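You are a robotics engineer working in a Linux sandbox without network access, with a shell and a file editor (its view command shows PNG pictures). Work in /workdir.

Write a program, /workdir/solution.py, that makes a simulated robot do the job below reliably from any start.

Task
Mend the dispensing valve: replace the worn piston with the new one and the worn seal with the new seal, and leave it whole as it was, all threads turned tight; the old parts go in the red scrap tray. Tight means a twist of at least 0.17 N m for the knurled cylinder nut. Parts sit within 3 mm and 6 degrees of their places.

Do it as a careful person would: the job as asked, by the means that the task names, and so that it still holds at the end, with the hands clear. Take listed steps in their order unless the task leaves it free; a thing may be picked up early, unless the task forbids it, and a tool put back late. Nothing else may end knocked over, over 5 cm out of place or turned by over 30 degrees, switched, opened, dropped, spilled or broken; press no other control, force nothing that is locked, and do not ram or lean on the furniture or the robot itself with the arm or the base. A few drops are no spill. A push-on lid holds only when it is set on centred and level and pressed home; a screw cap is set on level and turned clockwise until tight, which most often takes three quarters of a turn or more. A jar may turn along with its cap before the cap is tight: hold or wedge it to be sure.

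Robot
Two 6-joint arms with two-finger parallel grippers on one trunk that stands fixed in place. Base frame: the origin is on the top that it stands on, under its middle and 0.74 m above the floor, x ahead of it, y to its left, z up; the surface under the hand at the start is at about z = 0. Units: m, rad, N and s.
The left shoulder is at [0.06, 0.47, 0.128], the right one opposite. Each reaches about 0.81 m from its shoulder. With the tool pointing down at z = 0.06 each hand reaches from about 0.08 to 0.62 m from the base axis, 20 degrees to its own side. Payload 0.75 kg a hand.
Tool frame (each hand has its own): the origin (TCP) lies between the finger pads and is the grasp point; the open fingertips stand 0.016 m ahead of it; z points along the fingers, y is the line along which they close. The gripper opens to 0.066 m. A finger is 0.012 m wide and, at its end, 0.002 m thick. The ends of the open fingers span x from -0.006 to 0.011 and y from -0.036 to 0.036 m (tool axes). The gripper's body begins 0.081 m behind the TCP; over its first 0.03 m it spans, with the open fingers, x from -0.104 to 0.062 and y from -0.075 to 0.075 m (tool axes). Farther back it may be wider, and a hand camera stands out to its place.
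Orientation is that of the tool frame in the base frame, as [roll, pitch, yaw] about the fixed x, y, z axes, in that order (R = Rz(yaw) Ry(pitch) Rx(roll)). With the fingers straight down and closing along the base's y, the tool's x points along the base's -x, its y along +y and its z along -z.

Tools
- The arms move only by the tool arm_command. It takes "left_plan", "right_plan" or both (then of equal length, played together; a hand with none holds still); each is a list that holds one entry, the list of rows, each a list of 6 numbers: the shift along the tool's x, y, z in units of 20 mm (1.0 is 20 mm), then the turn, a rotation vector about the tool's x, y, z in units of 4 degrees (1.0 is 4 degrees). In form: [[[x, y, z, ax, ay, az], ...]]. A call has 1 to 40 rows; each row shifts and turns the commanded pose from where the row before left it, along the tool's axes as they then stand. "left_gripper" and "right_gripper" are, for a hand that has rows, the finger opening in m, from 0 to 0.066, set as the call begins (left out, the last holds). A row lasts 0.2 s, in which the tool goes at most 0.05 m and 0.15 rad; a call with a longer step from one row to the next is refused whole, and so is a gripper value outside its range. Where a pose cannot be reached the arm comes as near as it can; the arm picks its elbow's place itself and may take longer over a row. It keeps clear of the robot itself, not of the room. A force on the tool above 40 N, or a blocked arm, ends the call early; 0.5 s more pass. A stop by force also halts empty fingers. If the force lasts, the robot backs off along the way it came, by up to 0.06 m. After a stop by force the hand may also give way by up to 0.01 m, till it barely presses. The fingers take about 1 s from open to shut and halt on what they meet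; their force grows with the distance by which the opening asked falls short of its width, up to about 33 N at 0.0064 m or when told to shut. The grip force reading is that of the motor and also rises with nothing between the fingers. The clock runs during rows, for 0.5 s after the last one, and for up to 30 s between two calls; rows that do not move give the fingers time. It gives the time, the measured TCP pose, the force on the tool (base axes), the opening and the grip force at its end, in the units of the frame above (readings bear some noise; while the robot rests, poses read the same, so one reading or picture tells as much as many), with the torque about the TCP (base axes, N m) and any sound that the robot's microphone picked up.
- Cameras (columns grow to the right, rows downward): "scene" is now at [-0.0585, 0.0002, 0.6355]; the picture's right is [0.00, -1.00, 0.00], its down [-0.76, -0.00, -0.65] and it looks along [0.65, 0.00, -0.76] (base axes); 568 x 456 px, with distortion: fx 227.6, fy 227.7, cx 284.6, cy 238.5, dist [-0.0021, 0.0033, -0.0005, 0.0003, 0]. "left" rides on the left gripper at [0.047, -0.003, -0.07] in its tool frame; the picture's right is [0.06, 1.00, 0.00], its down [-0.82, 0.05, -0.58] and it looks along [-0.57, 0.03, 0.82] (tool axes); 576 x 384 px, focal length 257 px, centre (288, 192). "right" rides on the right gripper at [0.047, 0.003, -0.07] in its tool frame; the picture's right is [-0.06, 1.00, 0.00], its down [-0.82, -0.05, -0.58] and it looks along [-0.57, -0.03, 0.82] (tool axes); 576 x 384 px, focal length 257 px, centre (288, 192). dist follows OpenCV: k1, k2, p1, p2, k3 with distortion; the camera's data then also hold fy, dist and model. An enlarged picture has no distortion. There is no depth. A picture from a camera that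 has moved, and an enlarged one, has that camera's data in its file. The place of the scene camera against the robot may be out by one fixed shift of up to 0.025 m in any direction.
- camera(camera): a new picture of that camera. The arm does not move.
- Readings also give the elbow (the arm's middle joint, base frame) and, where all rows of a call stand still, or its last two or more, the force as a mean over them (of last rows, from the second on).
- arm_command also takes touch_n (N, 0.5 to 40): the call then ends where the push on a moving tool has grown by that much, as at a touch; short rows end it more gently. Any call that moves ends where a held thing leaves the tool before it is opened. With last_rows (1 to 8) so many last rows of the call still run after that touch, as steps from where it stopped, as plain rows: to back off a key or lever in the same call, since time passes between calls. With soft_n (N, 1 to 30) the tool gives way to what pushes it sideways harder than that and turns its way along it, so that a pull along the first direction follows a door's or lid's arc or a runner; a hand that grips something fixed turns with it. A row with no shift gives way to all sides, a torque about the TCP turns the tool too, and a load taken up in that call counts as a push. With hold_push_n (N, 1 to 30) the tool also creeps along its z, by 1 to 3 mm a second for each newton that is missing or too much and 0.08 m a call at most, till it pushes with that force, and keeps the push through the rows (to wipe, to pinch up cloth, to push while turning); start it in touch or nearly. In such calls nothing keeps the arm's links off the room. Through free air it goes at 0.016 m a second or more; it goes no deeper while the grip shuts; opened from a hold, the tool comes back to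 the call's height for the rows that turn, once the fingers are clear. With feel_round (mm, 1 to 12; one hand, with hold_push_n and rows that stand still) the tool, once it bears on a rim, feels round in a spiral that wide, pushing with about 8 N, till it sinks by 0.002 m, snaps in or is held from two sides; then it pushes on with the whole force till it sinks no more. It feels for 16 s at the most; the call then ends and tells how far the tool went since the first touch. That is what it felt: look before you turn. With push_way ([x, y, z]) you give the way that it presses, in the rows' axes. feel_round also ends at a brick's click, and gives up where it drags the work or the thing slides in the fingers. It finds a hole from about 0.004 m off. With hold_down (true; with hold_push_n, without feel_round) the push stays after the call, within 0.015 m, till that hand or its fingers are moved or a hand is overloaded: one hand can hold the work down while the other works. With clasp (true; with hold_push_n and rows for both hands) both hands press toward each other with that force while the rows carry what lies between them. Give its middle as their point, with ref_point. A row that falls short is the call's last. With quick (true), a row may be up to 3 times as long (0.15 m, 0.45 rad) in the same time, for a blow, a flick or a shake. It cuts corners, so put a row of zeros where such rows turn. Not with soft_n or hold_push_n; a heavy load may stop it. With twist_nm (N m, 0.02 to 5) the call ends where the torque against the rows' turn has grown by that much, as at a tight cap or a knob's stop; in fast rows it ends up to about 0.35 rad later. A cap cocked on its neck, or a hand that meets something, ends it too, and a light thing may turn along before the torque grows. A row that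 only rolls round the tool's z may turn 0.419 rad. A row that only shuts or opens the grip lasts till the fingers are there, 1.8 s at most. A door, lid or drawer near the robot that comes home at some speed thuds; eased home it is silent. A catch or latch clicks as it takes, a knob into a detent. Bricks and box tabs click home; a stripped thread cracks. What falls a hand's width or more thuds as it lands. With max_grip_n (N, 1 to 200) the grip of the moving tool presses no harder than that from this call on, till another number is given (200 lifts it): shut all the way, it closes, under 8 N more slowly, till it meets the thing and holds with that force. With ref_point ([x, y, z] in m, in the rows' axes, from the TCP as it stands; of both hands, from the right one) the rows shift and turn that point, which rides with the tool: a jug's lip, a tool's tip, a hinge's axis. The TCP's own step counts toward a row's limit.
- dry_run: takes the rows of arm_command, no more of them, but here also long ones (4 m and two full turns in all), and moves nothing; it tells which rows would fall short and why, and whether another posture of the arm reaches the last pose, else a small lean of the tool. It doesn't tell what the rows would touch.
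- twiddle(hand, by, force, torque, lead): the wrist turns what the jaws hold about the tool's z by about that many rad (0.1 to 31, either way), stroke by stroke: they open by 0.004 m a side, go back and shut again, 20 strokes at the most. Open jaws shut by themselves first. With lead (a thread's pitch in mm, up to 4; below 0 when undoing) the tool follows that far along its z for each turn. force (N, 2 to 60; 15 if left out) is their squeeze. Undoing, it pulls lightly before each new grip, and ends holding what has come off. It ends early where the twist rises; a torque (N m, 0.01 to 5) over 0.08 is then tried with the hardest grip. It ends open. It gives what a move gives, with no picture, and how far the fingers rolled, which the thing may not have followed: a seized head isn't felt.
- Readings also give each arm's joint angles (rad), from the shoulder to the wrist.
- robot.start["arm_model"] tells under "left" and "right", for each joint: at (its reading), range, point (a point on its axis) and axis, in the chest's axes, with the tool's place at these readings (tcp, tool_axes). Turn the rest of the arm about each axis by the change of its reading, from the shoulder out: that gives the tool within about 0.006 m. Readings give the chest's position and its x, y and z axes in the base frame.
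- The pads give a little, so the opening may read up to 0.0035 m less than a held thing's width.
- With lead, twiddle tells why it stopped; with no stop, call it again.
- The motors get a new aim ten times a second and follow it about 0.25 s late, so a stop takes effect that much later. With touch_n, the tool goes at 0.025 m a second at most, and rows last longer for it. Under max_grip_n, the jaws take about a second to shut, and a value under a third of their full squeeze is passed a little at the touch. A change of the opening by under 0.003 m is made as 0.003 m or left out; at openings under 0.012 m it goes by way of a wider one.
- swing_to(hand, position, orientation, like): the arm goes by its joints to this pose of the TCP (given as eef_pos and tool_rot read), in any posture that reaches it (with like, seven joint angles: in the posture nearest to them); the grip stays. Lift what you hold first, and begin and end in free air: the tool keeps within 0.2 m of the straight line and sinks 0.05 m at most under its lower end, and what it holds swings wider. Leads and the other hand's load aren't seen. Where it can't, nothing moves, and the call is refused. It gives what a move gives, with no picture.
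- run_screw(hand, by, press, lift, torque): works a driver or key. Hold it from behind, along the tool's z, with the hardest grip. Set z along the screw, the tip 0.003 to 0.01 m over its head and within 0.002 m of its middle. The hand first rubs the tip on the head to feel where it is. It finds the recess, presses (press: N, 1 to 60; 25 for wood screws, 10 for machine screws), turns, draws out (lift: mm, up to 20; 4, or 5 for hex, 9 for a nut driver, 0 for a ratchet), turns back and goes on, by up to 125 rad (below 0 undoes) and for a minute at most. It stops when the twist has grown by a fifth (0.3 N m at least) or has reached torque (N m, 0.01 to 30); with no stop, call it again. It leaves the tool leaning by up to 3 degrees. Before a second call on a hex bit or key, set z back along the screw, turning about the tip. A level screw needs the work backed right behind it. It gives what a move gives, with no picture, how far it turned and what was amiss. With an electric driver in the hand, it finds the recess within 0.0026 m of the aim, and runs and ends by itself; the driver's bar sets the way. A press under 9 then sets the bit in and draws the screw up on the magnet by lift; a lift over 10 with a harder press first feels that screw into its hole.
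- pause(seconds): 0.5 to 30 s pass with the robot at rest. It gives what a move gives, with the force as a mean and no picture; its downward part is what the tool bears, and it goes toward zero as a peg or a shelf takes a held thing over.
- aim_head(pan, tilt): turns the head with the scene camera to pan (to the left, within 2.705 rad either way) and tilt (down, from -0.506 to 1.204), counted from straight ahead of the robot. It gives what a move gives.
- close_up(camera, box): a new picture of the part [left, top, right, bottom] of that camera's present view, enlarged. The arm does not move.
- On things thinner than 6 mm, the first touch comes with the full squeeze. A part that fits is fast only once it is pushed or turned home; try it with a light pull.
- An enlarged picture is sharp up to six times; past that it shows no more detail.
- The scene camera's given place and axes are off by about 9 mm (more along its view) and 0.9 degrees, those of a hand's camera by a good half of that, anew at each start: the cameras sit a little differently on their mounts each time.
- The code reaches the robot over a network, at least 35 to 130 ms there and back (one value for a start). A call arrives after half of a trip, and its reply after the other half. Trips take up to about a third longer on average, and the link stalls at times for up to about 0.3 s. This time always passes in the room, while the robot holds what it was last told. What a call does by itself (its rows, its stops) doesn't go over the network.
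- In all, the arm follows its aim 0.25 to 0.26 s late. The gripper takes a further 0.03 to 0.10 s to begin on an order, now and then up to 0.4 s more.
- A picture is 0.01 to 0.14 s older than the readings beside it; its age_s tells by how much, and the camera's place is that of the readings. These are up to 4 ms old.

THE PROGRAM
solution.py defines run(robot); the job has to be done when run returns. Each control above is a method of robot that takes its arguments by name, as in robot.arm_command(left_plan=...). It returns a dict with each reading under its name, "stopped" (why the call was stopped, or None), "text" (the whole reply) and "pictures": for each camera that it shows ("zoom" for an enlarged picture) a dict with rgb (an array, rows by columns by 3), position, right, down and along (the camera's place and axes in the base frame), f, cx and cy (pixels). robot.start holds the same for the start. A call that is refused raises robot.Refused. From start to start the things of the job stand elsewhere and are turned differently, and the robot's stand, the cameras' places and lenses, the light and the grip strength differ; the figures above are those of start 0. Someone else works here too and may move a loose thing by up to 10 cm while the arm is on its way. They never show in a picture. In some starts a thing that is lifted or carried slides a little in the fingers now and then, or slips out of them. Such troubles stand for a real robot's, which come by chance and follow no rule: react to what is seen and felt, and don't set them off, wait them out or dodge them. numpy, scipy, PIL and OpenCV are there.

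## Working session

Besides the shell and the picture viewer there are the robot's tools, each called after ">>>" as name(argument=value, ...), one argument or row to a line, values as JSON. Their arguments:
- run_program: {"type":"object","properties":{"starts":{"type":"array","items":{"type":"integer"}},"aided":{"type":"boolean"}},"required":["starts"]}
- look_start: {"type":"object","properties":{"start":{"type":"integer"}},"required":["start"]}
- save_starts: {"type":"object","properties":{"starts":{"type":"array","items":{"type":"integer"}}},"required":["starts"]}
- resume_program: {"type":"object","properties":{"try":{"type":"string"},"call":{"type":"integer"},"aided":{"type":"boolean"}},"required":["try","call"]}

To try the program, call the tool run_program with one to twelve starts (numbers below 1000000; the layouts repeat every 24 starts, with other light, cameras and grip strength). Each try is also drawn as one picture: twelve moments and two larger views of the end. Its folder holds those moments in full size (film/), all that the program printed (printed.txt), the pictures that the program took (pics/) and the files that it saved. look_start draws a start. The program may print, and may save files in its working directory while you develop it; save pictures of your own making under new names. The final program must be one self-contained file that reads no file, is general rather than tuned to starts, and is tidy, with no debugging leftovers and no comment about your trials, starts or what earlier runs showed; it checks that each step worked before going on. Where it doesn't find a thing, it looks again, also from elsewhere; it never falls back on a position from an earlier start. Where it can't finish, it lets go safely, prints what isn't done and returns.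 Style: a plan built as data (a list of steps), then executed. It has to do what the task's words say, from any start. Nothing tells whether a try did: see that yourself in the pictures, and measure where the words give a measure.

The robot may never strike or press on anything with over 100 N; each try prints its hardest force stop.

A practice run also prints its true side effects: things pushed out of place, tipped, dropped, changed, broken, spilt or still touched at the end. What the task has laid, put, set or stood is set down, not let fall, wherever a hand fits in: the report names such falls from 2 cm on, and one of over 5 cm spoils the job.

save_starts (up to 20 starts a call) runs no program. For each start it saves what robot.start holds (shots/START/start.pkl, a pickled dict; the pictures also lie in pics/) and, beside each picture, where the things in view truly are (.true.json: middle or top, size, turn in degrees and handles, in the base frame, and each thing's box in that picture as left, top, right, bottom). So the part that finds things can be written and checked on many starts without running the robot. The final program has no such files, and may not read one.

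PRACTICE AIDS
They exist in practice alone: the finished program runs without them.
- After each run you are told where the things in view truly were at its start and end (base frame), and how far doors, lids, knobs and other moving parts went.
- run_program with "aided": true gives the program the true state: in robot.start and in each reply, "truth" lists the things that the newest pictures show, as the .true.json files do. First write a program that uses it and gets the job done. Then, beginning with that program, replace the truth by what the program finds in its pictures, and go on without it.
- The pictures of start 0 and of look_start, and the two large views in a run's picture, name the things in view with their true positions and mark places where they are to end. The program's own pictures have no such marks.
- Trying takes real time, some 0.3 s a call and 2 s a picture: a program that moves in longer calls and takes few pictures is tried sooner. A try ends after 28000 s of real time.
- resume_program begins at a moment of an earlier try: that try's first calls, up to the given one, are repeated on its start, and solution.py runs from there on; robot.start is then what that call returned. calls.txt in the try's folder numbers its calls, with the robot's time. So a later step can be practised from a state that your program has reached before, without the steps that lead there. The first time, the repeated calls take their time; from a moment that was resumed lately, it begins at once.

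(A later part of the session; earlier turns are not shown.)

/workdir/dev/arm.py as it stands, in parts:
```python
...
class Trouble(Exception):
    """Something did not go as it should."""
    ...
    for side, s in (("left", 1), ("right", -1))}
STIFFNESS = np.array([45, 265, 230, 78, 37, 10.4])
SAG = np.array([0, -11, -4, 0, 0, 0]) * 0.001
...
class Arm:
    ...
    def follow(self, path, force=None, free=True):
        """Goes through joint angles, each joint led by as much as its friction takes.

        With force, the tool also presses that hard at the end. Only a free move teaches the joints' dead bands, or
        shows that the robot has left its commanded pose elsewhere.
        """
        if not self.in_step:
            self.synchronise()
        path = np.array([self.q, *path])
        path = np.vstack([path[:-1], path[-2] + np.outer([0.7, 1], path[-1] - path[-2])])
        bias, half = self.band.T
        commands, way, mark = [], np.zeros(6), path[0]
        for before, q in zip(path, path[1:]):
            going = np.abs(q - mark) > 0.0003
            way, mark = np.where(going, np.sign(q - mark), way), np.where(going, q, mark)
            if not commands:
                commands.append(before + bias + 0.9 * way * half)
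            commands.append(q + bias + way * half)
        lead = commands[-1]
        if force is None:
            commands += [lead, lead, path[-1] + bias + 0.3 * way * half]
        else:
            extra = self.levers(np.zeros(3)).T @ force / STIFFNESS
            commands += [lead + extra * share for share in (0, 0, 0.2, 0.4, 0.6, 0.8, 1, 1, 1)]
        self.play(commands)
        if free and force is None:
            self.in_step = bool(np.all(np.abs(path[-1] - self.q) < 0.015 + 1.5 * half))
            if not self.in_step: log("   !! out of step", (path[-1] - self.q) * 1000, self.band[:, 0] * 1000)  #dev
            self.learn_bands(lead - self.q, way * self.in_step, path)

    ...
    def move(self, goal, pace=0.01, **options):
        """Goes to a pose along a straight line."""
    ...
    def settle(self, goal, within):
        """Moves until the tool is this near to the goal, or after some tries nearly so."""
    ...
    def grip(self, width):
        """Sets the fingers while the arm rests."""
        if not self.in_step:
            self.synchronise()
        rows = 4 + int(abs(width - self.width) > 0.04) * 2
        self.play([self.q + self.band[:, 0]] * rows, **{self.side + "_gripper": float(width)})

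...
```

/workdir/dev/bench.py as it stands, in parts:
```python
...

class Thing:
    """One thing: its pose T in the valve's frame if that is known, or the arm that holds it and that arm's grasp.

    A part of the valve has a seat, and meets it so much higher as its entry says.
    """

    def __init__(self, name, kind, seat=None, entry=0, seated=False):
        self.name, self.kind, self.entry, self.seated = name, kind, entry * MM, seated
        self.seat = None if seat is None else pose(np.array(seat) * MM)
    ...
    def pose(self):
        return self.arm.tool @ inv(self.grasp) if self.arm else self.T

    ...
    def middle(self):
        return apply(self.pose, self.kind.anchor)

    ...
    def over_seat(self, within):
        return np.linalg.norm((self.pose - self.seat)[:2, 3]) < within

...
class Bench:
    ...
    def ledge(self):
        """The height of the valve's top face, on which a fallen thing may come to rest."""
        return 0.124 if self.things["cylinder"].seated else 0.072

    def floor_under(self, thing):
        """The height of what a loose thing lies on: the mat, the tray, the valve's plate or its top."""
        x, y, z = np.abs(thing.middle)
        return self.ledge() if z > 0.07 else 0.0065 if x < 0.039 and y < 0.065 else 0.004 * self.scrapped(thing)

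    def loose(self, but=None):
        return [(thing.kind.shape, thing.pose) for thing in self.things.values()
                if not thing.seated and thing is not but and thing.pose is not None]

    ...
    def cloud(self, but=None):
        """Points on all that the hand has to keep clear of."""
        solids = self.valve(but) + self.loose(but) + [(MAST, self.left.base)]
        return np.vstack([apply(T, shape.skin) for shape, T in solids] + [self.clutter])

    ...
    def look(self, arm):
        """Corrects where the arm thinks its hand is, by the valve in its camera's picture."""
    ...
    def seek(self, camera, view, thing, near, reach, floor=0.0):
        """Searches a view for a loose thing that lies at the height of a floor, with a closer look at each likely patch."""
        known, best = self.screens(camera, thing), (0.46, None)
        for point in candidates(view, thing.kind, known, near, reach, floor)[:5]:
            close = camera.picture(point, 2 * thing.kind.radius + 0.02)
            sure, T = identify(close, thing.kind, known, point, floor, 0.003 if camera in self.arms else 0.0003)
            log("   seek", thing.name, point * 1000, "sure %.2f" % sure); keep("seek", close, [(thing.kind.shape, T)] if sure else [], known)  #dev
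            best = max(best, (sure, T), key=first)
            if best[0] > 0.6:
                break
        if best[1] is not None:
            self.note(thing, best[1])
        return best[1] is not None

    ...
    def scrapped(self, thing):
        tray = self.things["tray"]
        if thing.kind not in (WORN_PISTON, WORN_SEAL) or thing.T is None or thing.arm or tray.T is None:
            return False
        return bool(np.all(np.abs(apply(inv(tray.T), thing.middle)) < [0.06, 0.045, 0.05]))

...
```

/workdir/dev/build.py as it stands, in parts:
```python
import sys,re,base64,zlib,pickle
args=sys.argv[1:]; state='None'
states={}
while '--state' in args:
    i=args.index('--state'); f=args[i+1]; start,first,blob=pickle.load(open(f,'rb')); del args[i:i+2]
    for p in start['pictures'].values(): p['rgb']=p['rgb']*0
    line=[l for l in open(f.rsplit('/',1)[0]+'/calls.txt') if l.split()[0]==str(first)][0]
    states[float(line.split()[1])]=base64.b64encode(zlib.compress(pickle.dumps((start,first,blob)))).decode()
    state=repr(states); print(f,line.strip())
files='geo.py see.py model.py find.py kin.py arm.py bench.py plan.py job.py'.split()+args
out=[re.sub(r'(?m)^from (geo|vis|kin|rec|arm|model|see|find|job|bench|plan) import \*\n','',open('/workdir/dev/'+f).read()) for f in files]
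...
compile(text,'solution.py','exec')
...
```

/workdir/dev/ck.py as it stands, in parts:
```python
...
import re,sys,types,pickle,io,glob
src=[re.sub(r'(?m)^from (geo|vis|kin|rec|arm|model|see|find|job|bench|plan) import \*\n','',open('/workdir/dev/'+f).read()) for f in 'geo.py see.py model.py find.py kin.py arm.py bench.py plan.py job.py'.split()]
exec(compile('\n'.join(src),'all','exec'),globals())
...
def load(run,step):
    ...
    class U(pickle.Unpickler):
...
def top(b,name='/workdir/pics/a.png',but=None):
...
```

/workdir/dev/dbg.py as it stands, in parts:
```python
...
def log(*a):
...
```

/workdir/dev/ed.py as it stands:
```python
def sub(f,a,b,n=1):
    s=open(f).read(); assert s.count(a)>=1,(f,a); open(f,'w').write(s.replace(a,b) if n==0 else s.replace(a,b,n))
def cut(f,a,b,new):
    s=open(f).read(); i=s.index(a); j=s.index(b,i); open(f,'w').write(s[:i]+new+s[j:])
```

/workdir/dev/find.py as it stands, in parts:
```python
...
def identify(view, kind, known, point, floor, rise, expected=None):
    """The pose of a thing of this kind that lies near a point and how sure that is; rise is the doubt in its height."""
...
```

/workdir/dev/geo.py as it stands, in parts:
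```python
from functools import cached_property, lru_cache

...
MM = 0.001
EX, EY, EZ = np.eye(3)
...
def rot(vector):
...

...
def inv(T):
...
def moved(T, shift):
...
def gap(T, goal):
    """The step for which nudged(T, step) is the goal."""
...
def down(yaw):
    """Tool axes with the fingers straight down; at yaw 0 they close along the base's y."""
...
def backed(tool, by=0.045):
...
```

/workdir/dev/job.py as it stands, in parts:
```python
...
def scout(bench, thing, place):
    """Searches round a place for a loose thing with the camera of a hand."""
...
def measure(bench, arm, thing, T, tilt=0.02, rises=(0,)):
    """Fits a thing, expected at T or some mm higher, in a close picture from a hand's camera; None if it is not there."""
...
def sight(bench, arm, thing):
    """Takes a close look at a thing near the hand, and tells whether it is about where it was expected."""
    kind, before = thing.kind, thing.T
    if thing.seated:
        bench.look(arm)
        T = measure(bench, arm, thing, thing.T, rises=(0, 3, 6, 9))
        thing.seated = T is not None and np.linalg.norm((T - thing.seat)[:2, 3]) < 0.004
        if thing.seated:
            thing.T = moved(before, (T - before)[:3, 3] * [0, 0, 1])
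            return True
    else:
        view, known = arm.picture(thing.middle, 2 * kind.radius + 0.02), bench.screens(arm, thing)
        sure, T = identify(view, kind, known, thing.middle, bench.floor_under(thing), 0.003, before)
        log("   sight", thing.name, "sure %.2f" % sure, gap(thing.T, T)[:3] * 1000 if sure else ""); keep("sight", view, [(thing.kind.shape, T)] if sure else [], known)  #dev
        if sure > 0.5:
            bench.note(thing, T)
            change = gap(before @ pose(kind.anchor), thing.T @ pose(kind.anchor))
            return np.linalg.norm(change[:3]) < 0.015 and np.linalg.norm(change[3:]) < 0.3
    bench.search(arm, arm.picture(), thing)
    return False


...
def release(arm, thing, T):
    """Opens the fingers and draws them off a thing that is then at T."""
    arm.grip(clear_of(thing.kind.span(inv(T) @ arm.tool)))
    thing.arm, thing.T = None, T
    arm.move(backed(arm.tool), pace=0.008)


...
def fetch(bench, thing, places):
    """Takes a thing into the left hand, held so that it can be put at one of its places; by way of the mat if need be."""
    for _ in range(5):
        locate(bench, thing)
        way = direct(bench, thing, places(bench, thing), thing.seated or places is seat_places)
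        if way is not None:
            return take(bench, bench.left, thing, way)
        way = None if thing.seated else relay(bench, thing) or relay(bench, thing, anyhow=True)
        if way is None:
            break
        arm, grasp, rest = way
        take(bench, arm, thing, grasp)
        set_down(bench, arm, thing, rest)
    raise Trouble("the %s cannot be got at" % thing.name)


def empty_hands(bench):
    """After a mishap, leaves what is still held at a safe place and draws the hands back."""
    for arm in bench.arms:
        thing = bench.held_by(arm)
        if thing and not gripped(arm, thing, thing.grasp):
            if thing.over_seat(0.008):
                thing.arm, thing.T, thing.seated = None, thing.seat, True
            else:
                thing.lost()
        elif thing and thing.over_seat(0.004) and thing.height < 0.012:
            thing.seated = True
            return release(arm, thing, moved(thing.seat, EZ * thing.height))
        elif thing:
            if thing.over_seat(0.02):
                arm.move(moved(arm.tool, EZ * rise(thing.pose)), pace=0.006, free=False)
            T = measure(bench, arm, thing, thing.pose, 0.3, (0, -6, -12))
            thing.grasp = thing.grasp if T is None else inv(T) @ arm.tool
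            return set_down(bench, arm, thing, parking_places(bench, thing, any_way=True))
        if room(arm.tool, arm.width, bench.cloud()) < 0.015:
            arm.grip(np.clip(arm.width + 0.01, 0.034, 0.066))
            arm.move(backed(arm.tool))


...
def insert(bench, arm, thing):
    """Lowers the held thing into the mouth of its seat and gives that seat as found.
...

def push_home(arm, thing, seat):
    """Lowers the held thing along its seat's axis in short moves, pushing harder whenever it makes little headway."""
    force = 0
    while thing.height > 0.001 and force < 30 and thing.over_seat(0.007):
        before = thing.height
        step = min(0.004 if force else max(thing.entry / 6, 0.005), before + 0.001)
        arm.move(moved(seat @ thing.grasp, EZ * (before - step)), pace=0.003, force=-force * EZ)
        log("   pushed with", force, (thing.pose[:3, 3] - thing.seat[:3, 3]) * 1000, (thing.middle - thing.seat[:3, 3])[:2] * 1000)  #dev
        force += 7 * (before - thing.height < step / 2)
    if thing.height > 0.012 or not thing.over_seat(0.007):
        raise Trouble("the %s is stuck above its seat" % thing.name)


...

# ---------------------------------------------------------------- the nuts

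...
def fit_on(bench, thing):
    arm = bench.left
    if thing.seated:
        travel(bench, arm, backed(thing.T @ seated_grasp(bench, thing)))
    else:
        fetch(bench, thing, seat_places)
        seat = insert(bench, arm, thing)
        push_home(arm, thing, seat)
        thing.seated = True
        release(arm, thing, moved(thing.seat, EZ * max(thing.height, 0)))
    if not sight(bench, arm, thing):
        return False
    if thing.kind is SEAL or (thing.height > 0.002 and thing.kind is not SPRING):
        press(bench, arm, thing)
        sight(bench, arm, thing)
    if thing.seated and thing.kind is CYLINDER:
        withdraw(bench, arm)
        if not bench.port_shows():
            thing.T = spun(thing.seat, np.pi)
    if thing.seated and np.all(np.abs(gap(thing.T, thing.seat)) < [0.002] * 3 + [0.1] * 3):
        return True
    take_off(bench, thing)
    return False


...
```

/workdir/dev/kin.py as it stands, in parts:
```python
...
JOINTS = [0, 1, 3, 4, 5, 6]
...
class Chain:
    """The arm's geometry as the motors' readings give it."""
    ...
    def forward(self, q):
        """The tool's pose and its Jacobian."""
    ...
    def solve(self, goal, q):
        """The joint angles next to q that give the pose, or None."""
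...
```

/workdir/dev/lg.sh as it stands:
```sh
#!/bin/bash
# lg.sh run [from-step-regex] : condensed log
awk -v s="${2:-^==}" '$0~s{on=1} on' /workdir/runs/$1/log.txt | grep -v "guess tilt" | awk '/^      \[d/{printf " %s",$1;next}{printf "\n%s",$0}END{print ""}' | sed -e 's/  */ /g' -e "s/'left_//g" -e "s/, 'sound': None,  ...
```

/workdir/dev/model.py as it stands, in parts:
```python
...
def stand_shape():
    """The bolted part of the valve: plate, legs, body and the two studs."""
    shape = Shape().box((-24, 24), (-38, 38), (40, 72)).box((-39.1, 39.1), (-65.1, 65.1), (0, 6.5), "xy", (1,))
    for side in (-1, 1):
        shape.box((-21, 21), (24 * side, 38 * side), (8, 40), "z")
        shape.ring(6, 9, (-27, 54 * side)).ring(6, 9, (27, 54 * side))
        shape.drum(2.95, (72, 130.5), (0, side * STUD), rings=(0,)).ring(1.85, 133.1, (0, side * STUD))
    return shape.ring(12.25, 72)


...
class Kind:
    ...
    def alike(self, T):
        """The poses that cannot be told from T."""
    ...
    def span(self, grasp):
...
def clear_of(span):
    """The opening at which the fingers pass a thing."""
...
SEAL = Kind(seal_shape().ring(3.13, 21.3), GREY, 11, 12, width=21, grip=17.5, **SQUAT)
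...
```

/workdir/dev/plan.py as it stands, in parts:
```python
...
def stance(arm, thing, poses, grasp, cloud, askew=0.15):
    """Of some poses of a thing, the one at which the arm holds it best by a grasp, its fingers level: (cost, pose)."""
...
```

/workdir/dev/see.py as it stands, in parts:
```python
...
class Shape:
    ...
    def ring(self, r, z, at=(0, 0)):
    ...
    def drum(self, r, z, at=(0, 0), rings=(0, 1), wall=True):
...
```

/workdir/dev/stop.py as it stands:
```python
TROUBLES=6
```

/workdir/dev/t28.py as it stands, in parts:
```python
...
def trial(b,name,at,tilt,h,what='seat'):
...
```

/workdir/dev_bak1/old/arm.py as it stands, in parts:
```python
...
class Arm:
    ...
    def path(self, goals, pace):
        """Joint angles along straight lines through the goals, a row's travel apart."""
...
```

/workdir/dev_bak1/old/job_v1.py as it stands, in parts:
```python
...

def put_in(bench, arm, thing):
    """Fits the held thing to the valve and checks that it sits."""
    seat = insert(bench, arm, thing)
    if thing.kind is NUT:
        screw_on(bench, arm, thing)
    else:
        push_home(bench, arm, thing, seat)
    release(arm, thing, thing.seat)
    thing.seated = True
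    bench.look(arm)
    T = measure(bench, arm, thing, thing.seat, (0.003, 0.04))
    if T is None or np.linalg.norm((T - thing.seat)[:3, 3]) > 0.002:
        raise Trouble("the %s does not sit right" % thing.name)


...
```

View /workdir/pics/a.png

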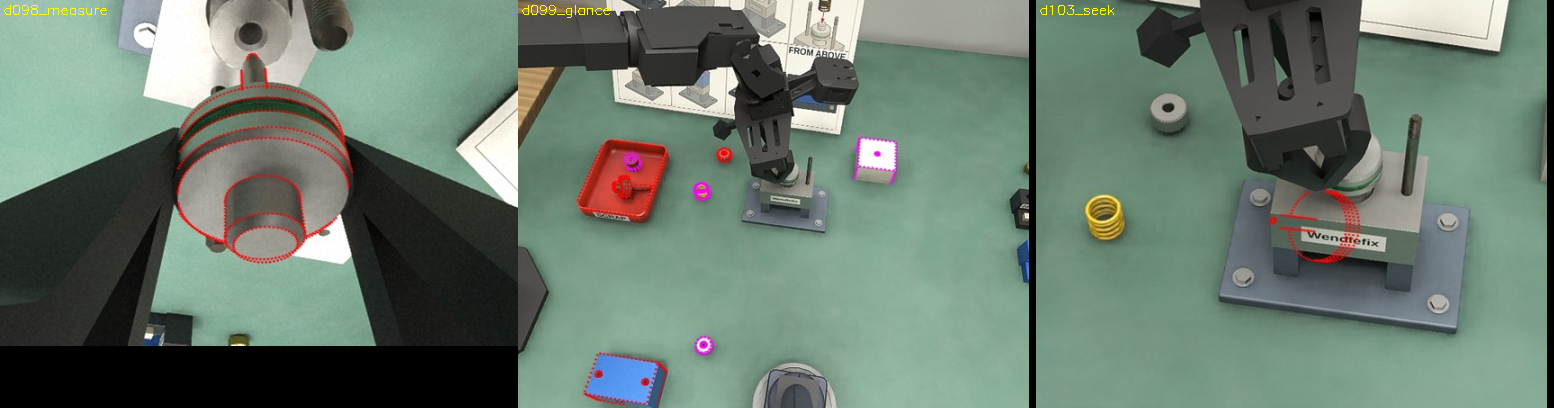

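```bash
cd /workdir/dev; for r in ../runs/03[124]*; do echo -n "${r:8}: "; awk '/^== /{on=($2==11)} on&&/pushed with/{gsub(/[\[\]]/," ");printf "%s:%.0f(%.0f,%.0f) ",$3,$6,$4,$5;p=1} on&&/pressed to/{printf "PRESS "} on&&p&&/measure/{gsub(/[\[\]]/," "); printf "m%s ",$10}' $r/log.txt | cut -c1-200; echo; done | grep ':.*:' ; sed -n '/^def view/,+0p' see.py
```

```text
031_start48: 0:26(-0,0) 0:24(-1,-0) 7:19(-1,0) 7:16(-1,-0) 7:13(-1,-1) 7:9(-1,-1) 7:7(-1,-1) 14:-1(-1,0) m0.21 
031_start51: 0:27(0,1) 7:23(0,1) 7:22(0,1) 14:21(0,1) 21:17(0,1) 21:11(1,2) 21:8(1,1) 21:2(1,1) 21:-1(1,1) m0.02 
031_start53: 0:28(-0,0) 0:27(0,-1) 7:26(-0,-1) 14:22(-2,3) 14:20(-1,3) 21:16(-3,6) 21:13(-2,4) 21:11(-2,3) 21:7(-2,4) 21:4(-2,4) 21:1(-2,4) m6.89 PRESS m-7.07 
031_start59: 0:25(0,-0) 0:24(1,-1) 7:22(0,0) 7:21(0,-1) 14:15(0,2) 14:11(-0,1) 14:6(-0,0) 14:0(-0,1) m1.12 
031_start68: 0:26(1,-1) 7:23(1,-1) 7:21(1,-1) 14:19(1,-1) 14:14(1,1) 14:12(1,-1) 14:6(1,1) 14:2(1,0) 14:-1(1,-1) m0.31 
032_start73: 0:27(-0,-0) 7:23(-0,0) 7:22(-0,-0) 14:20(-0,1) 14:17(-0,1) 14:15(-0,1) 21:13(-1,2) 21:11(-0,1) 28:8(-1,2) 28:3(-1,2) 28:1(-1,2) m0.5 
032_start76: 0:27(-0,0) 7:23(-1,0) 7:18(-1,0) 7:15(-0,0) 7:10(-0,0) 7:4(-0,-0) 7:-0(-1,-1) m0.09 
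032_start79: 0:27(0,0) 7:24(0,0) 7:22(0,-0) 14:17(-0,0) 14:13(-0,0) 14:7(-0,0) 14:2(-0,-0) 14:-0(-0,-0) m0.15 
032_start82: 0:27(-0,-0) 7:21(-1,0) 7:15(-1,-0) 7:10(-1,-1) 7:5(-1,-1) 7:0(-1,0) m0.46 
034_start84: 0:27(0,1) 7:22(1,1) 7:17(0,0) 7:15(1,0) 7:14(0,0) 14:8(0,1) 14:1(0,1) m0.33 
034_start85: 0:26(0,1) 7:23(1,0) 7:21(1,-1) 7:20(1,-1) 14:14(1,-1) 14:9(1,-0) 14:4(1,-1) 14:-0(1,-1) m0.12 
034_start88: 0:27(0,-0) 0:26(1,-1) 7:23(0,0) 7:22(0,0) 14:19(-0,2) 14:17(-0,2) 14:15(-0,1) 21:14(-0,1) 28:9(-1,4) 28:4(-0,4) 28:1(-1,3) m2 
034_start89: 0:27(0,0) 7:22(0,0) 7:18(0,0) 7:14(-0,0) 7:10(0,0) 7:6(0,0) 7:2(-0,0) 7:0(0,0) m0.15 
```

```bash
cd /workdir/dev; cat > e7.py <<'E'
"""stiffness by regression at the valve"""
import pickle,sys
from kin import *
np.set_printoptions(precision=1,suppress=True,linewidth=200)
for run in sys.argv[1:]:
    C=pickle.load(open(f'../runs/{run}/calls.pkl','rb')); ch=Chain(C[0][2],'left'); cmd=None; D=[]
    for n,kw,r,t in C[1:]:
        if n=='swing_to' and kw['hand']=='left': cmd=pose(kw['position'],Rotation.from_euler('xyz',kw['orientation']).as_matrix())
        if n=='arm_command' and 'left_plan' in kw and cmd is not None:
            if r['stopped']: cmd=None; continue
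            for row in kw['left_plan'][0]: cmd=cmd@pose(np.array(row[:3])*.02,rot(np.radians(np.array(row[3:])*4)))
            q=np.array(r['left_joint angles'])[JOINTS]; T,J=ch.forward(q); aim=ch.solve(cmd,q)
            if aim is not None and .07<T[2,3]<.13 and abs(T[0,3]-.3)<.02 and abs(T[1,3]-.06)<.02: D.append((aim-q,-J.T@np.r_[r['left_ft_force'],r['left_ft_torque']]))
    X,Y=np.array(D).transpose(1,2,0); print(run,len(D),np.array([np.polyfit(x,y,1)[0] for x,y in zip(X,Y)]),np.array([np.corrcoef(x,y)[0,1]*10 for x,y in zip(X,Y)]))
E
python3 e7.py 034_start88 032_start73 032_start82 032_start76 034_start84 031_start53
```

```text
034_start88 43 [ 52.8 181.4 352.5   9.4 128.6   1.2] [2.8 9.3 8.8 1.9 7.4 1.8]
032_start73 48 [ 75.  177.3 364.3  42.7  99.8   6. ] [4.4 9.4 8.5 7.  7.2 4.4]
032_start82 47 [ 21.  141.  272.9  19.4  60.8  -0.2] [ 1.8  7.9  7.8  4.8  2.8 -0.4]
032_start76 47 [ 43.9 172.2 383.   10.3 -15.3  -0.2] [ 2.6  8.6  8.   1.9 -0.6 -0.3]
034_start84 41 [ 86.1 153.1 288.6  24.3 -44.2   1.3] [ 4.4  8.5  7.2  3.7 -1.7  1.3]
031_start53 55 [156.  197.3 322.1  35.9 149.7  -6.2] [ 7.5  9.5  9.   7.5  8.4 -5. ]
```

```bash
cd /workdir/dev; cat > /tmp/e.py <<'E'
import sys; sys.path.insert(0,'/workdir/dev')
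from ed import *
sub('arm.py','[45, 265, 230, 78','[45, 265, 260, 78')
sub('arm.py','(0, 0, 0.2, 0.4, 0.6, 0.8, 1, 1, 1)]','(0, 0, 0.2, 0.4, 0.6, 0.8, 1, 1, 1, 1, 0.8, 0.6, 0.4, 0.2, 0)]')
sub('arm.py','With force, the tool also presses that hard at the end.','With force, the tool then presses that hard for a moment.')
sub('model.py','''        shape.ring(6, 9, (-27, 54 * side)).ring(6, 9, (27, 54 * side))
''','''        for bolt in ((-27, 54 * side), (27, 54 * side)):
            shape.drum(7, (6.5, 9), bolt, rings=(), wall=False).ring(6, 9, bolt)
''')
cut('bench.py','''    def floor_under(''','''    def loose(''','''    def floor_under(self, thing):
        """The height of what a loose thing lies on: the mat, the tray, the valve's plate or its top."""
        return self.ledge() if thing.middle[2] > 0.07 else 0.0065 * on_plate(thing.middle) + 0.004 * self.scrapped(thing)

''')
sub('bench.py','''class Thing:''','''def on_plate(point):
    return abs(point[0]) < 0.039 and abs(point[1]) < 0.065


class Thing:''')
sub('bench.py','''            sure, T = identify(close, thing.kind, known, point, floor, 0.003 if camera in self.arms else 0.0003)
''','''            rise = 0.003 if camera in self.arms else 0.0003
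            sure, T = identify(close, thing.kind, known, point, max(floor, 0.0065 * on_plate(point)), rise)
            sure -= 0.12 * on_plate(point)
''')
sub('job.py','''    arm.grip(clear_of(thing.kind.span(inv(T) @ arm.tool)))
    thing.arm, thing.T = None, T
''','''    thing.arm, thing.T = None, T
    arm.grip(clear_of(thing.kind.span(inv(T) @ arm.tool)))
''')
sub('job.py','if thing.over_seat(0.008):','if thing.over_seat(0.015):')
sub('job.py','''        if way is None:
            break
        arm, grasp, rest = way''','''        if way is None:
            if not thing.seated:
                scout(bench, thing, thing.middle)
            break
        arm, grasp, rest = way''')
cut('job.py','def push_home(','# ---------------------------------------------------------------- the nuts','''def push(arm, home, stride, most):
    """Lowers the tool to a pose in short moves, pushing harder, up to the most, whenever it makes little headway."""
    force, left = 0, gap(home, arm.tool)
    while left[2] > 0.001 and force <= most and np.linalg.norm(left[:2]) < 0.007:
        before, step = left[2], min(0.004 if force else stride, left[2] + 0.001)
        arm.move(moved(home, EZ * (before - step)), pace=0.003, force=-force * EZ)
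        left = gap(home, arm.tool)
        log("   pushed with", force, left[:3] * 1000)  #dev
        force += 7 * (before - left[2] < step / 2)


def put_in(bench, arm, thing):
    """Brings the held thing as far into its seat as the grip will push it, and lets go of it."""
    seat = insert(bench, arm, thing)
    push(arm, seat @ thing.grasp, max(thing.entry / 6, 0.005), 21)
    if thing.height > thing.entry - 0.006 + 0.004 * (thing.kind is SEAL) or not thing.over_seat(0.007):
        raise Trouble("the %s is stuck above its seat" % thing.name)
    thing.seated = True
    release(arm, thing, moved(thing.seat, EZ * max(thing.height, 0)))


def press(bench, arm, thing):
    """Presses a thing that stands in its seat home, with the fingertips on its top."""
    tips = pose(EZ * thing.kind.height, down(-np.pi / 2)) @ pose(-np.array([3.4, 0, 16]) * MM)
    _, T = stance(arm, thing, thing.kind.alike(thing.T), tips, bench.cloud(thing))
    if T is None:
        raise Trouble("there is no room to press the %s home" % thing.name)
    home = moved(T @ tips, -EZ * thing.height)
    arm.grip(0.012 if thing.kind is SEAL else 0.004)
    arm.move(moved(T @ tips, EZ * 0.006))
    bench.look(arm)
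    arm.settle(moved(T @ tips, EZ * 0.004), 0.0015)
    push(arm, home, 0.006, 28)
    arm.move(home, pace=0.003, force=-21 * EZ)
    thing.T = moved(thing.seat, EZ * np.clip((arm.tool - home)[2, 3], 0, thing.height))
    log("   pressed to", (arm.tool - home)[:3, 3] * 1000)  #dev
    arm.move(backed(T @ tips), pace=0.008, free=False)
    arm.grip(clear_of(thing.kind.width))


''')
sub('job.py','''        seat = insert(bench, arm, thing)
        push_home(arm, thing, seat)
        thing.seated = True
        release(arm, thing, moved(thing.seat, EZ * max(thing.height, 0)))
''','''        put_in(bench, arm, thing)
''')
E
python3 /tmp/e.py; for r in ../runs/03[124]*; do echo -n "${r:8}: "; awk '/^== /{on=($2==10||$2==13);if(on)printf "| "} on&&/pushed with/{gsub(/[\[\]]/," ");printf "%s:%.0f ",$3,$6} on&&/pressed to/{printf "P "}' $r/log.txt | cut -c1-150; echo; done | grep ':.*:'
```

```text
031_start48: | 0:4 7:-1 P | 0:39 0:28 0:20 0:9 0:0 
031_start51: | 0:8 7:0 P | 0:39 0:27 0:16 0:6 0:0 
031_start53: | 0:6 7:1 P | 0:47 0:38 0:30 0:22 0:13 0:5 0:2 7:2 14:2 21:1 28:1 
031_start59: | 0:5 7:2 7:1 P | 0:51 0:43 0:37 0:29 0:22 0:15 0:7 0:0 
031_start68: | 0:8 7:5 7:4 14:2 14:1 21:-2 P | 0:47 0:38 0:27 0:23 7:14 7:5 7:0 
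032_start73: | 0:6 7:2 7:-1 P | 0:46 0:35 0:25 0:15 0:5 0:1 
032_start76: | 0:8 7:3 7:-0 P | 0:38 0:27 0:19 0:7 0:0 
032_start79: | 0:7 7:4 7:3 14:-0 P | 0:37 0:24 0:13 0:6 0:1 
032_start82: | 0:6 7:4 7:4 14:-1 P | 0:50 0:41 0:32 0:24 0:16 0:8 0:1 0:0 
034_start84: | 0:7 7:4 7:3 14:-0 P | 0:47 0:36 0:27 0:18 0:9 0:1 
034_start85: | 0:6 7:-0 P | 0:44 0:34 0:25 0:14 0:4 0:0 
034_start88: | 0:7 7:3 7:0 P 
034_start89: | 0:5 7:4 14:-1 P | 0:47 0:37 0:29 0:22 0:13 0:5 0:1 0:0 
```

```bash
cd /workdir/dev; cat > /tmp/e.py <<'E'
import sys; sys.path.insert(0,'/workdir/dev')
from ed import *
sub('job.py','thing.height > thing.entry - 0.006 + 0.004 * (thing.kind is SEAL) or','thing.height > 0.85 * thing.entry or')
sub('job.py','''    push(arm, home, 0.006, 28)
    arm.move(home, pace=0.003, force=-21 * EZ)
    thing.T = moved(thing.seat, EZ * np.clip((arm.tool - home)[2, 3], 0, thing.height))
''','''    with suppress(Trouble):
        if thing.height > 0.002:
            push(arm, home, 0.006, 28)
        arm.move(home, pace=0.003, force=-21 * EZ)
    thing.T = thing.seat
''')
sub('job.py','''with the fingertips on its top."""''','''with the fingertips on its top; a stop by force is no harm here."""''')
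sub('geo.py','from functools','from contextlib import suppress\nfrom functools')
sub('job.py','''        T = measure(bench, arm, thing, thing.T, rises=(0, 3, 6, 9))
''','''        rises = [rise for rise in range(-30, 31, 3) if -0.002 < thing.height + rise * MM < thing.entry]
        T = measure(bench, arm, thing, thing.T, rises=sorted({0, *rises}, key=abs))
''')
E
python3 /tmp/e.py; cat > /tmp/q.py <<'E'
import sys; sys.path.insert(0,'/workdir/dev')
from t28 import *
t25.clear_of=clear_of
b=load('034_start86',10); trial(b,'new seal',(.072,.003),0,0)
E
python3 /tmp/q.py; python3 build.py dbg.py stop.py --state ../runs/034_start88/ck_s11_*.pkl; ls ../runs/034_start88/ck_s11*; echo "STOP=12" >> ../solution.py
```

```text
l0 t1 | ../runs/034_start88/ck_s11_276.pkl 276 498.5 s close_up
../runs/034_start88/ck_s11_276.pkl
```

>>> resume_program(
  try="034_start88",
  call=276,
)

```text
start 88: the program ran to its end; ended at 579 s after 33 calls; force stops 0; side effects: none; picture: runs/035_start88/film.png
truly, at the start (base frame, m): new seal middle [0.172, 0.162, 0.011], turned 121.0 degrees; new piston middle [0.379, 0.006, 0.029], turned 32.0 degrees; blue air cylinder middle [0.3, 0.05, 0.098], turned -90.0 degrees; knurled cylinder nut middle [0.3, 0.079, 0.131], turned -90.0 degrees; knurled cylinder nut middle [0.3, 0.021, 0.131], turned -90.0 degrees; scrap top [0.3, 0.315, 0.004], turned -90.0 degrees; red scrap tray middle [0.3, 0.315, 0.014], turned -90.0 degrees; black valve coil middle [0.251, -0.385, 0.016], turned -90.0 degrees; blue valve coil middle [0.343, -0.385, 0.016], turned -90.0 degrees; manifold bar middle [0.272, -0.6, 0.035], turned -90.0 degrees; knurled coil nut middle [0.435, -0.466, 0.007], turned -90.0 degrees; blue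 valve coil middle [0.251, -0.323, 0.016], turned -90.0 degrees; black valve coil middle [0.343, -0.323, 0.016], turned -90.0 degrees; knurled coil nut middle [0.435, -0.408, 0.007], turned -90.0 degrees; knurled coil nut middle [0.435, -0.35, 0.007], turned -90.0 degrees; valve leaflet middle [0.564, 0.183, 0.133], turned -92.0 degrees
truly, at the end (base frame, m): new seal middle [0.3, 0.05, 0.073], turned 108.0 degrees; new piston middle [0.299, 0.05, 0.079], turned 91.0 degrees; yellow return spring middle [0.299, 0.188, 0.01], turned -55.0 degrees; blue air cylinder middle [-0.002, 0.207, 0.026], turned -90.0 degrees; knurled cylinder nut middle [0.379, 0.168, 0.007], turned -2.0 degrees; knurled cylinder nut middle [0.06, 0.127, 0.007], turned 46.0 degrees; worn piston middle [0.285, 0.297, 0.017], turned 31.0 degrees; worn seal middle [0.335, 0.315, 0.015], turned 0.0 degrees; scrap top [0.301, 0.315, 0.004], turned -90.0 degrees; piston holder middle [0.4, -0.085, 0.019], turned -90.0 degrees; red scrap tray middle [0.301, 0.315, 0.014], turned -90.0 degrees; valve leaflet middle [0.564, 0.183, 0.133], turned -92.0 degrees; black valve coil middle [0.251, -0.385, 0.016], turned -90.0 degrees; blue valve coil middle [0.343, -0.385, 0.016], turned -90.0 degrees; manifold bar middle [0.272, -0.6, 0.035], turned -90.0 degrees; knurled coil nut middle [0.435, -0.466, 0.007], turned -90.0 degrees
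```

```bash
cd /workdir/dev; W=110 ./lg.sh 035_start88 | grep "pushed\|pressed\|!!\|TROU\|measure" | tail -14 | tr '\n' ';'; python3 build.py dbg.py stop.py
```

```text
 measure new piston share 0.86 n 531 [-0.04 0.26 -0.12 -0.58 -2.88 0. ] [d003]; measure new piston share 0.86 n 439 [ 0.08 -0.39 -0.15 4.97 3.46 -0.03] [d004]; measure new piston share 0.86 n 439 [ 0.01 -0.07 -0.1 -0.26 0.26 -0. ] [d006]; pushed with 0 [ 0.4 -0.1 26.18]; pushed with 7 [ 0.04 0.37 22.32]; pushed with 7 [ 0.49 -0.88 21.8 ]; pushed with 14 [-0.32 1.1 18.96]; pushed with 14 [-0.34 0.79 17.2 ]; pushed with 21 [-0.12 1.47 13.99]; pushed with 21 [-0.26 1.06 10.37]; pushed with 21 [-0.23 1.19 3.71]; pushed with 21 [-0.03 0.78 -0.9 ]; measure new piston share 0.91 n 465 [ -0.43 0.22 0.08 0.23 -10.82 -0. ] [d008];
```

>>> run_program(
  starts=[110,111,90,91,93,94],
)

```text
start 110: the program ran to its end; ended at 1100 s after 638 calls; force stops 0; side effects: none; picture: runs/036_start110/film.png
truly, at the start (base frame, m): new seal middle [0.372, 0.053, 0.011], turned -30.0 degrees; new piston middle [0.205, 0.116, 0.029], turned -44.0 degrees; blue air cylinder middle [0.3, 0.05, 0.098], turned -90.0 degrees; knurled cylinder nut middle [0.3, 0.079, 0.131], turned -90.0 degrees; knurled cylinder nut middle [0.3, 0.021, 0.131], turned -90.0 degrees; scrap top [0.3, 0.315, 0.004], turned -90.0 degrees; red scrap tray middle [0.3, 0.315, 0.014], turned -90.0 degrees; black valve coil middle [0.251, -0.385, 0.016], turned -90.0 degrees; blue valve coil middle [0.343, -0.385, 0.016], turned -90.0 degrees; manifold bar middle [0.272, -0.6, 0.035], turned -90.0 degrees; valve leaflet middle [0.564, 0.19, 0.133], turned -81.0 degrees; knurled coil nut middle [0.435, -0.466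, 0.007], turned -90.0 degrees; blue valve coil middle [0.251, -0.323, 0.016], turned -90.0 degrees; black valve coil middle [0.343, -0.323, 0.016], turned -90.0 degrees; knurled coil nut middle [0.435, -0.408, 0.007], turned -90.0 degrees; knurled coil nut middle [0.435, -0.35, 0.007], turned -90.0 degrees
truly, at the end (base frame, m): blue air cylinder middle [0.3, 0.05, 0.098], turned -90.0 degrees; knurled cylinder nut middle [0.3, 0.079, 0.131], turned 23.0 degrees; knurled cylinder nut middle [0.3, 0.021, 0.131], turned 7.0 degrees; worn piston middle [0.305, 0.327, 0.017], turned -147.0 degrees; worn seal middle [0.259, 0.315, 0.015], turned 0.0 degrees; scrap top [0.3, 0.315, 0.004], turned -90.0 degrees; black valve coil middle [0.251, -0.385, 0.016], turned -90.0 degrees; blue valve coil middle [0.343, -0.385, 0.016], turned -90.0 degrees; manifold bar middle [0.272, -0.6, 0.035], turned -90.0 degrees; knurled coil nut middle [0.435, -0.466, 0.007], turned -90.0 degrees; blue valve coil middle [0.251, -0.323, 0.016], turned -90.0 degrees; black valve coil middle [0.343, -0.323, 0.016], turned -90.0 degrees; knurled coil nut middle [0.435, -0.408, 0.007], turned -90.0 degrees; red scrap tray middle [0.3, 0.315, 0.014], turned -90.0 degrees; knurled coil nut middle [0.435, -0.35, 0.007], turned -90.0 degrees; valve island leaflet middle [0.609, -0.6, 0.133], turned -90.0 degrees
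Trouble: the new seal is not where it was.

start 111: the program ran to its end; ended at 1069 s after 617 calls; force stops 0; side effects: none; picture: runs/036_start111/film.png
truly, at the start (base frame, m): new seal middle [0.175, 0.023, 0.011], turned -150.0 degrees; new piston middle [0.339, 0.186, 0.029], turned 77.0 degrees; blue air cylinder middle [0.3, 0.05, 0.098], turned -90.0 degrees; knurled cylinder nut middle [0.3, 0.079, 0.131], turned -90.0 degrees; knurled cylinder nut middle [0.3, 0.021, 0.131], turned -90.0 degrees; scrap top [0.3, 0.315, 0.004], turned -90.0 degrees; piston holder middle [0.4, -0.085, 0.019], turned -90.0 degrees; red scrap tray middle [0.3, 0.315, 0.014], turned -90.0 degrees; valve leaflet middle [0.539, 0.209, 0.133], turned -107.0 degrees; blue valve coil middle [0.251, -0.323, 0.016], turned -90.0 degrees; black valve coil middle [0.343, -0.323, 0.016], turned -90.0 degrees; black valve coil middle [0.251, -0.385, 0.016], turned -90.0 degrees; knurled coil nut middle [0.435, -0.35, 0.007], turned -90.0 degrees; blue valve coil middle [0.343, -0.385, 0.016], turned -90.0 degrees
truly, at the end (base frame, m): blue air cylinder middle [0.3, 0.051, 0.098], turned -90.0 degrees; knurled cylinder nut middle [0.3, 0.079, 0.131], turned 26.0 degrees; knurled cylinder nut middle [0.3, 0.021, 0.131], turned 12.0 degrees; worn piston middle [0.298, 0.302, 0.017], turned 38.0 degrees; worn seal middle [0.341, 0.315, 0.015], turned 0.0 degrees; scrap top [0.301, 0.314, 0.004], turned -90.0 degrees; black valve coil middle [0.251, -0.385, 0.016], turned -90.0 degrees; blue valve coil middle [0.343, -0.385, 0.016], turned -90.0 degrees; manifold bar middle [0.272, -0.6, 0.035], turned -90.0 degrees; knurled coil nut middle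 [0.435, -0.466, 0.007], turned -90.0 degrees; blue valve coil middle [0.251, -0.323, 0.016], turned -90.0 degrees; black valve coil middle [0.343, -0.323, 0.016], turned -90.0 degrees; knurled coil nut middle [0.435, -0.408, 0.007], turned -90.0 degrees; red scrap tray middle [0.301, 0.314, 0.014], turned -90.0 degrees; knurled coil nut middle [0.435, -0.35, 0.007], turned -90.0 degrees; valve island leaflet middle [0.609, -0.6, 0.133], turned -90.0 degrees

start 90: the program ran to its end; ended at 1094 s after 633 calls; force stops 0; side effects: none; picture: runs/036_start90/film.png
truly, at the start (base frame, m): new seal middle [0.343, 0.169, 0.011], turned -150.0 degrees; new piston middle [0.484, -0.095, 0.029], turned 29.0 degrees; blue air cylinder middle [0.3, 0.05, 0.098], turned -90.0 degrees; knurled cylinder nut middle [0.3, 0.079, 0.131], turned -90.0 degrees; knurled cylinder nut middle [0.3, 0.021, 0.131], turned -90.0 degrees; scrap top [0.3, 0.315, 0.004], turned -90.0 degrees; black valve coil middle [0.251, -0.385, 0.016], turned -90.0 degrees; blue valve coil middle [0.343, -0.385, 0.016], turned -90.0 degrees; manifold bar middle [0.272, -0.6, 0.035], turned -90.0 degrees; red scrap tray middle [0.3, 0.315, 0.014], turned -90.0 degrees; knurled coil nut middle [0.435, -0.466, 0.007], turned -90.0 degrees; blue valve coil middle [0.251, -0.323, 0.016], turned -90.0 degrees; black valve coil middle [0.343, -0.323, 0.016], turned -90.0 degrees; knurled coil nut middle [0.435, -0.408, 0.007], turned -90.0 degrees; valve leaflet middle [0.524, 0.186, 0.133], turned -85.0 degrees; knurled coil nut middle [0.435, -0.35, 0.007], turned -90.0 degrees
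truly, at the end (base frame, m): blue air cylinder middle [0.3, 0.05, 0.098], turned -90.0 degrees; knurled cylinder nut middle [0.3, 0.079, 0.131], turned 91.0 degrees; knurled cylinder nut middle [0.3, 0.021, 0.131], turned 12.0 degrees; worn piston middle [0.309, 0.301, 0.017], turned 113.0 degrees; worn seal middle [0.259, 0.313, 0.015], turned 0.0 degrees; scrap top [0.3, 0.315, 0.004], turned -90.0 degrees; black valve coil middle [0.251, -0.385, 0.016], turned -90.0 degrees; blue valve coil middle [0.343, -0.385, 0.016], turned -90.0 degrees; manifold bar middle [0.272, -0.6, 0.035], turned -90.0 degrees; blue valve coil middle [0.251, -0.323, 0.016], turned -90.0 degrees; knurled coil nut middle [0.435, -0.466, 0.007], turned -90.0 degrees; black valve coil middle [0.343, -0.323, 0.016], turned -90.0 degrees; knurled coil nut middle [0.435, -0.408, 0.007], turned -90.0 degrees; red scrap tray middle [0.3, 0.315, 0.014], turned -90.0 degrees; knurled coil nut middle [0.435, -0.35, 0.007], turned -90.0 degrees; valve island leaflet middle [0.609, -0.6, 0.133], turned -90.0 degrees

start 91: the program ran to its end; ended at 1095 s after 629 calls; force stops 0; side effects: none; picture: runs/036_start91/film.png
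truly, at the start (base frame, m): new seal middle [0.278, -0.044, 0.011], turned 94.0 degrees; new piston middle [0.295, -0.123, 0.029], turned -11.0 degrees; blue air cylinder middle [0.25, 0.1, 0.098], turned -90.0 degrees; knurled cylinder nut middle [0.25, 0.129, 0.131], turned -90.0 degrees; knurled cylinder nut middle [0.25, 0.071, 0.131], turned -90.0 degrees; scrap top [0.25, 0.365, 0.004], turned -90.0 degrees; red scrap tray middle [0.25, 0.365, 0.014], turned -90.0 degrees; manifold bar middle [0.222, -0.55, 0.035], turned -90.0 degrees; knurled coil nut middle [0.385, -0.416, 0.007], turned -90.0 degrees; blue valve coil middle [0.293, -0.335, 0.016], turned -90.0 degrees; knurled coil nut middle [0.385, -0.358, 0.007], turned -90.0 degrees; black valve coil middle [0.201, -0.335, 0.016], turned -90.0 degrees; valve island leaflet middle [0.559, -0.55, 0.133], turned -90.0 degrees; black valve coil middle [0.293, -0.273, 0.016], turned -90.0 degrees; knurled coil nut middle [0.385, -0.3, 0.007], turned -90.0 degrees; blue valve coil middle [0.201, -0.273, 0.016], turned -90.0 degrees
truly, at the end (base frame, m): blue air cylinder middle [0.25, 0.1, 0.098], turned -90.0 degrees; knurled cylinder nut middle [0.25, 0.129, 0.131], turned 25.0 degrees; knurled cylinder nut middle [0.25, 0.071, 0.131], turned 7.0 degrees; worn piston middle [0.251, 0.375, 0.017], turned -134.0 degrees; worn seal middle [0.208, 0.362, 0.015], turned 0.0 degrees; scrap top [0.25, 0.365, 0.004], turned -90.0 degrees; manifold bar middle [0.222, -0.55, 0.035], turned -90.0 degrees; knurled coil nut middle [0.385, -0.416, 0.007], turned -90.0 degrees; red scrap tray middle [0.25, 0.365, 0.014], turned -90.0 degrees; blue valve coil middle [0.293, -0.335, 0.016], turned -90.0 degrees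; knurled coil nut middle [0.385, -0.358, 0.007], turned -90.0 degrees; black valve coil middle [0.201, -0.335, 0.016], turned -90.0 degrees; valve island leaflet middle [0.559, -0.55, 0.133], turned -90.0 degrees; black valve coil middle [0.293, -0.273, 0.016], turned -90.0 degrees; knurled coil nut middle [0.385, -0.3, 0.007], turned -90.0 degrees; blue valve coil middle [0.201, -0.273, 0.016], turned -90.0 degrees
Trouble: the left arm was stopped: stopped in row 8 (left hand): the held thing left the tool; the commanded pose is now the measured one.

start 93: the program ran to its end; ended at 1220 s after 691 calls; force stops 1, the hardest at 40 N; side effects: none; picture: runs/036_start93/film.png
truly, at the start (base frame, m): new seal middle [0.414, 0.118, 0.011], turned 157.0 degrees; new piston middle [0.331, -0.149, 0.029], turned 60.0 degrees; blue air cylinder middle [0.3, 0.05, 0.098], turned -90.0 degrees; knurled cylinder nut middle [0.3, 0.079, 0.131], turned -90.0 degrees; knurled cylinder nut middle [0.3, 0.021, 0.131], turned -90.0 degrees; scrap top [0.3, 0.315, 0.004], turned -90.0 degrees; black valve coil middle [0.251, -0.385, 0.016], turned -90.0 degrees; blue valve coil middle [0.343, -0.385, 0.016], turned -90.0 degrees; manifold bar middle [0.272, -0.6, 0.035], turned -90.0 degrees; red scrap tray middle [0.3, 0.315, 0.014], turned -90.0 degrees; knurled coil nut middle [0.435, -0.466, 0.007], turned -90.0 degrees; blue valve coil middle [0.251, -0.323, 0.016], turned -90.0 degrees; black valve coil middle [0.343, -0.323, 0.016], turned -90.0 degrees; knurled coil nut middle [0.435, -0.408, 0.007], turned -90.0 degrees; knurled coil nut middle [0.435, -0.35, 0.007], turned -90.0 degrees; valve leaflet middle [0.599, 0.181, 0.133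], turned -92.0 degrees
truly, at the end (base frame, m): blue air cylinder middle [0.3, 0.05, 0.098], turned -90.0 degrees; knurled cylinder nut middle [0.3, 0.079, 0.131], turned 25.0 degrees; knurled cylinder nut middle [0.3, 0.021, 0.131], turned 7.0 degrees; worn piston middle [0.308, 0.304, 0.017], turned 96.0 degrees; worn seal middle [0.26, 0.315, 0.015], turned 0.0 degrees; scrap top [0.3, 0.315, 0.004], turned -90.0 degrees; black valve coil middle [0.251, -0.385, 0.016], turned -90.0 degrees; blue valve coil middle [0.343, -0.385, 0.016], turned -90.0 degrees; manifold bar middle [0.272, -0.6, 0.035], turned -90.0 degrees; knurled coil nut middle [0.435, -0.466, 0.007], turned -90.0 degrees; blue valve coil middle [0.251, -0.323, 0.016], turned -90.0 degrees; black valve coil middle [0.343, -0.323, 0.016], turned -90.0 degrees; knurled coil nut middle [0.435, -0.408, 0.007], turned -90.0 degrees; red scrap tray middle [0.3, 0.315, 0.014], turned -90.0 degrees; knurled coil nut middle [0.435, -0.35, 0.007], turned -90.0 degrees; valve island leaflet middle [0.609, -0.6, 0.133], turned -90.0 degrees
Trouble: the new piston is not where it was.
Trouble: the left arm was stopped: stopped in row 7 (left hand): the held thing left the tool; the commanded pose is now the measured one.

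start 94: the program ran to its end; ended at 1072 s after 648 calls; force stops 0; side effects: none; picture: runs/036_start94/film.png
truly, at the start (base frame, m): new seal middle [0.327, -0.091, 0.011], turned -140.0 degrees; new piston middle [0.331, -0.043, 0.029], turned -96.0 degrees; blue air cylinder middle [0.3, 0.1, 0.098], turned -90.0 degrees; knurled cylinder nut middle [0.3, 0.129, 0.131], turned -90.0 degrees; knurled cylinder nut middle [0.3, 0.071, 0.131], turned -90.0 degrees; scrap top [0.3, 0.365, 0.004], turned -90.0 degrees; manifold bar middle [0.272, -0.55, 0.035], turned -90.0 degrees; black valve coil middle [0.251, -0.335, 0.016], turned -90.0 degrees; blue valve coil middle [0.343, -0.335, 0.016], turned -90.0 degrees; knurled coil nut middle [0.435, -0.416, 0.007], turned -90.0 degrees; red scrap tray middle [0.3, 0.365, 0.014], turned -90.0 degrees; knurled coil nut middle [0.435, -0.358, 0.007], turned -90.0 degrees; blue valve coil middle [0.251, -0.273, 0.016], turned -90.0 degrees; black valve coil middle [0.343, -0.273, 0.016], turned -90.0 degrees; knurled coil nut middle [0.435, -0.3, 0.007], turned -90.0 degrees; valve island leaflet middle [0.609, -0.55, 0.133], turned -90.0 degrees
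truly, at the end (base frame, m): blue air cylinder middle [0.3, 0.1, 0.098], turned -90.0 degrees; knurled cylinder nut middle [0.3, 0.129, 0.131], turned 25.0 degrees; knurled cylinder nut middle [0.3, 0.071, 0.131], turned 13.0 degrees; worn piston middle [0.288, 0.35, 0.017], turned 31.0 degrees; worn seal middle [0.341, 0.364, 0.015], turned 0.0 degrees; scrap top [0.3, 0.365, 0.004], turned -90.0 degrees; manifold bar middle [0.272, -0.55, 0.035], turned -90.0 degrees; red scrap tray middle [0.3, 0.365, 0.014], turned -90.0 degrees; black valve coil middle [0.251, -0.335, 0.016], turned -90.0 degrees; blue valve coil middle [0.343, -0.335, 0.016], turned -90.0 degrees; knurled coil nut middle [0.435, -0.416, 0.007], turned -90.0 degrees; knurled coil nut middle [0.435, -0.358, 0.007], turned -90.0 degrees; blue valve coil middle [0.251, -0.273, 0.016], turned -90.0 degrees; black valve coil middle [0.343, -0.273, 0.016], turned -90.0 degrees; knurled coil nut middle [0.435, -0.3, 0.007], turned -90.0 degrees; valve island leaflet middle [0.609, -0.55, 0.133], turned -90.0 degrees
```

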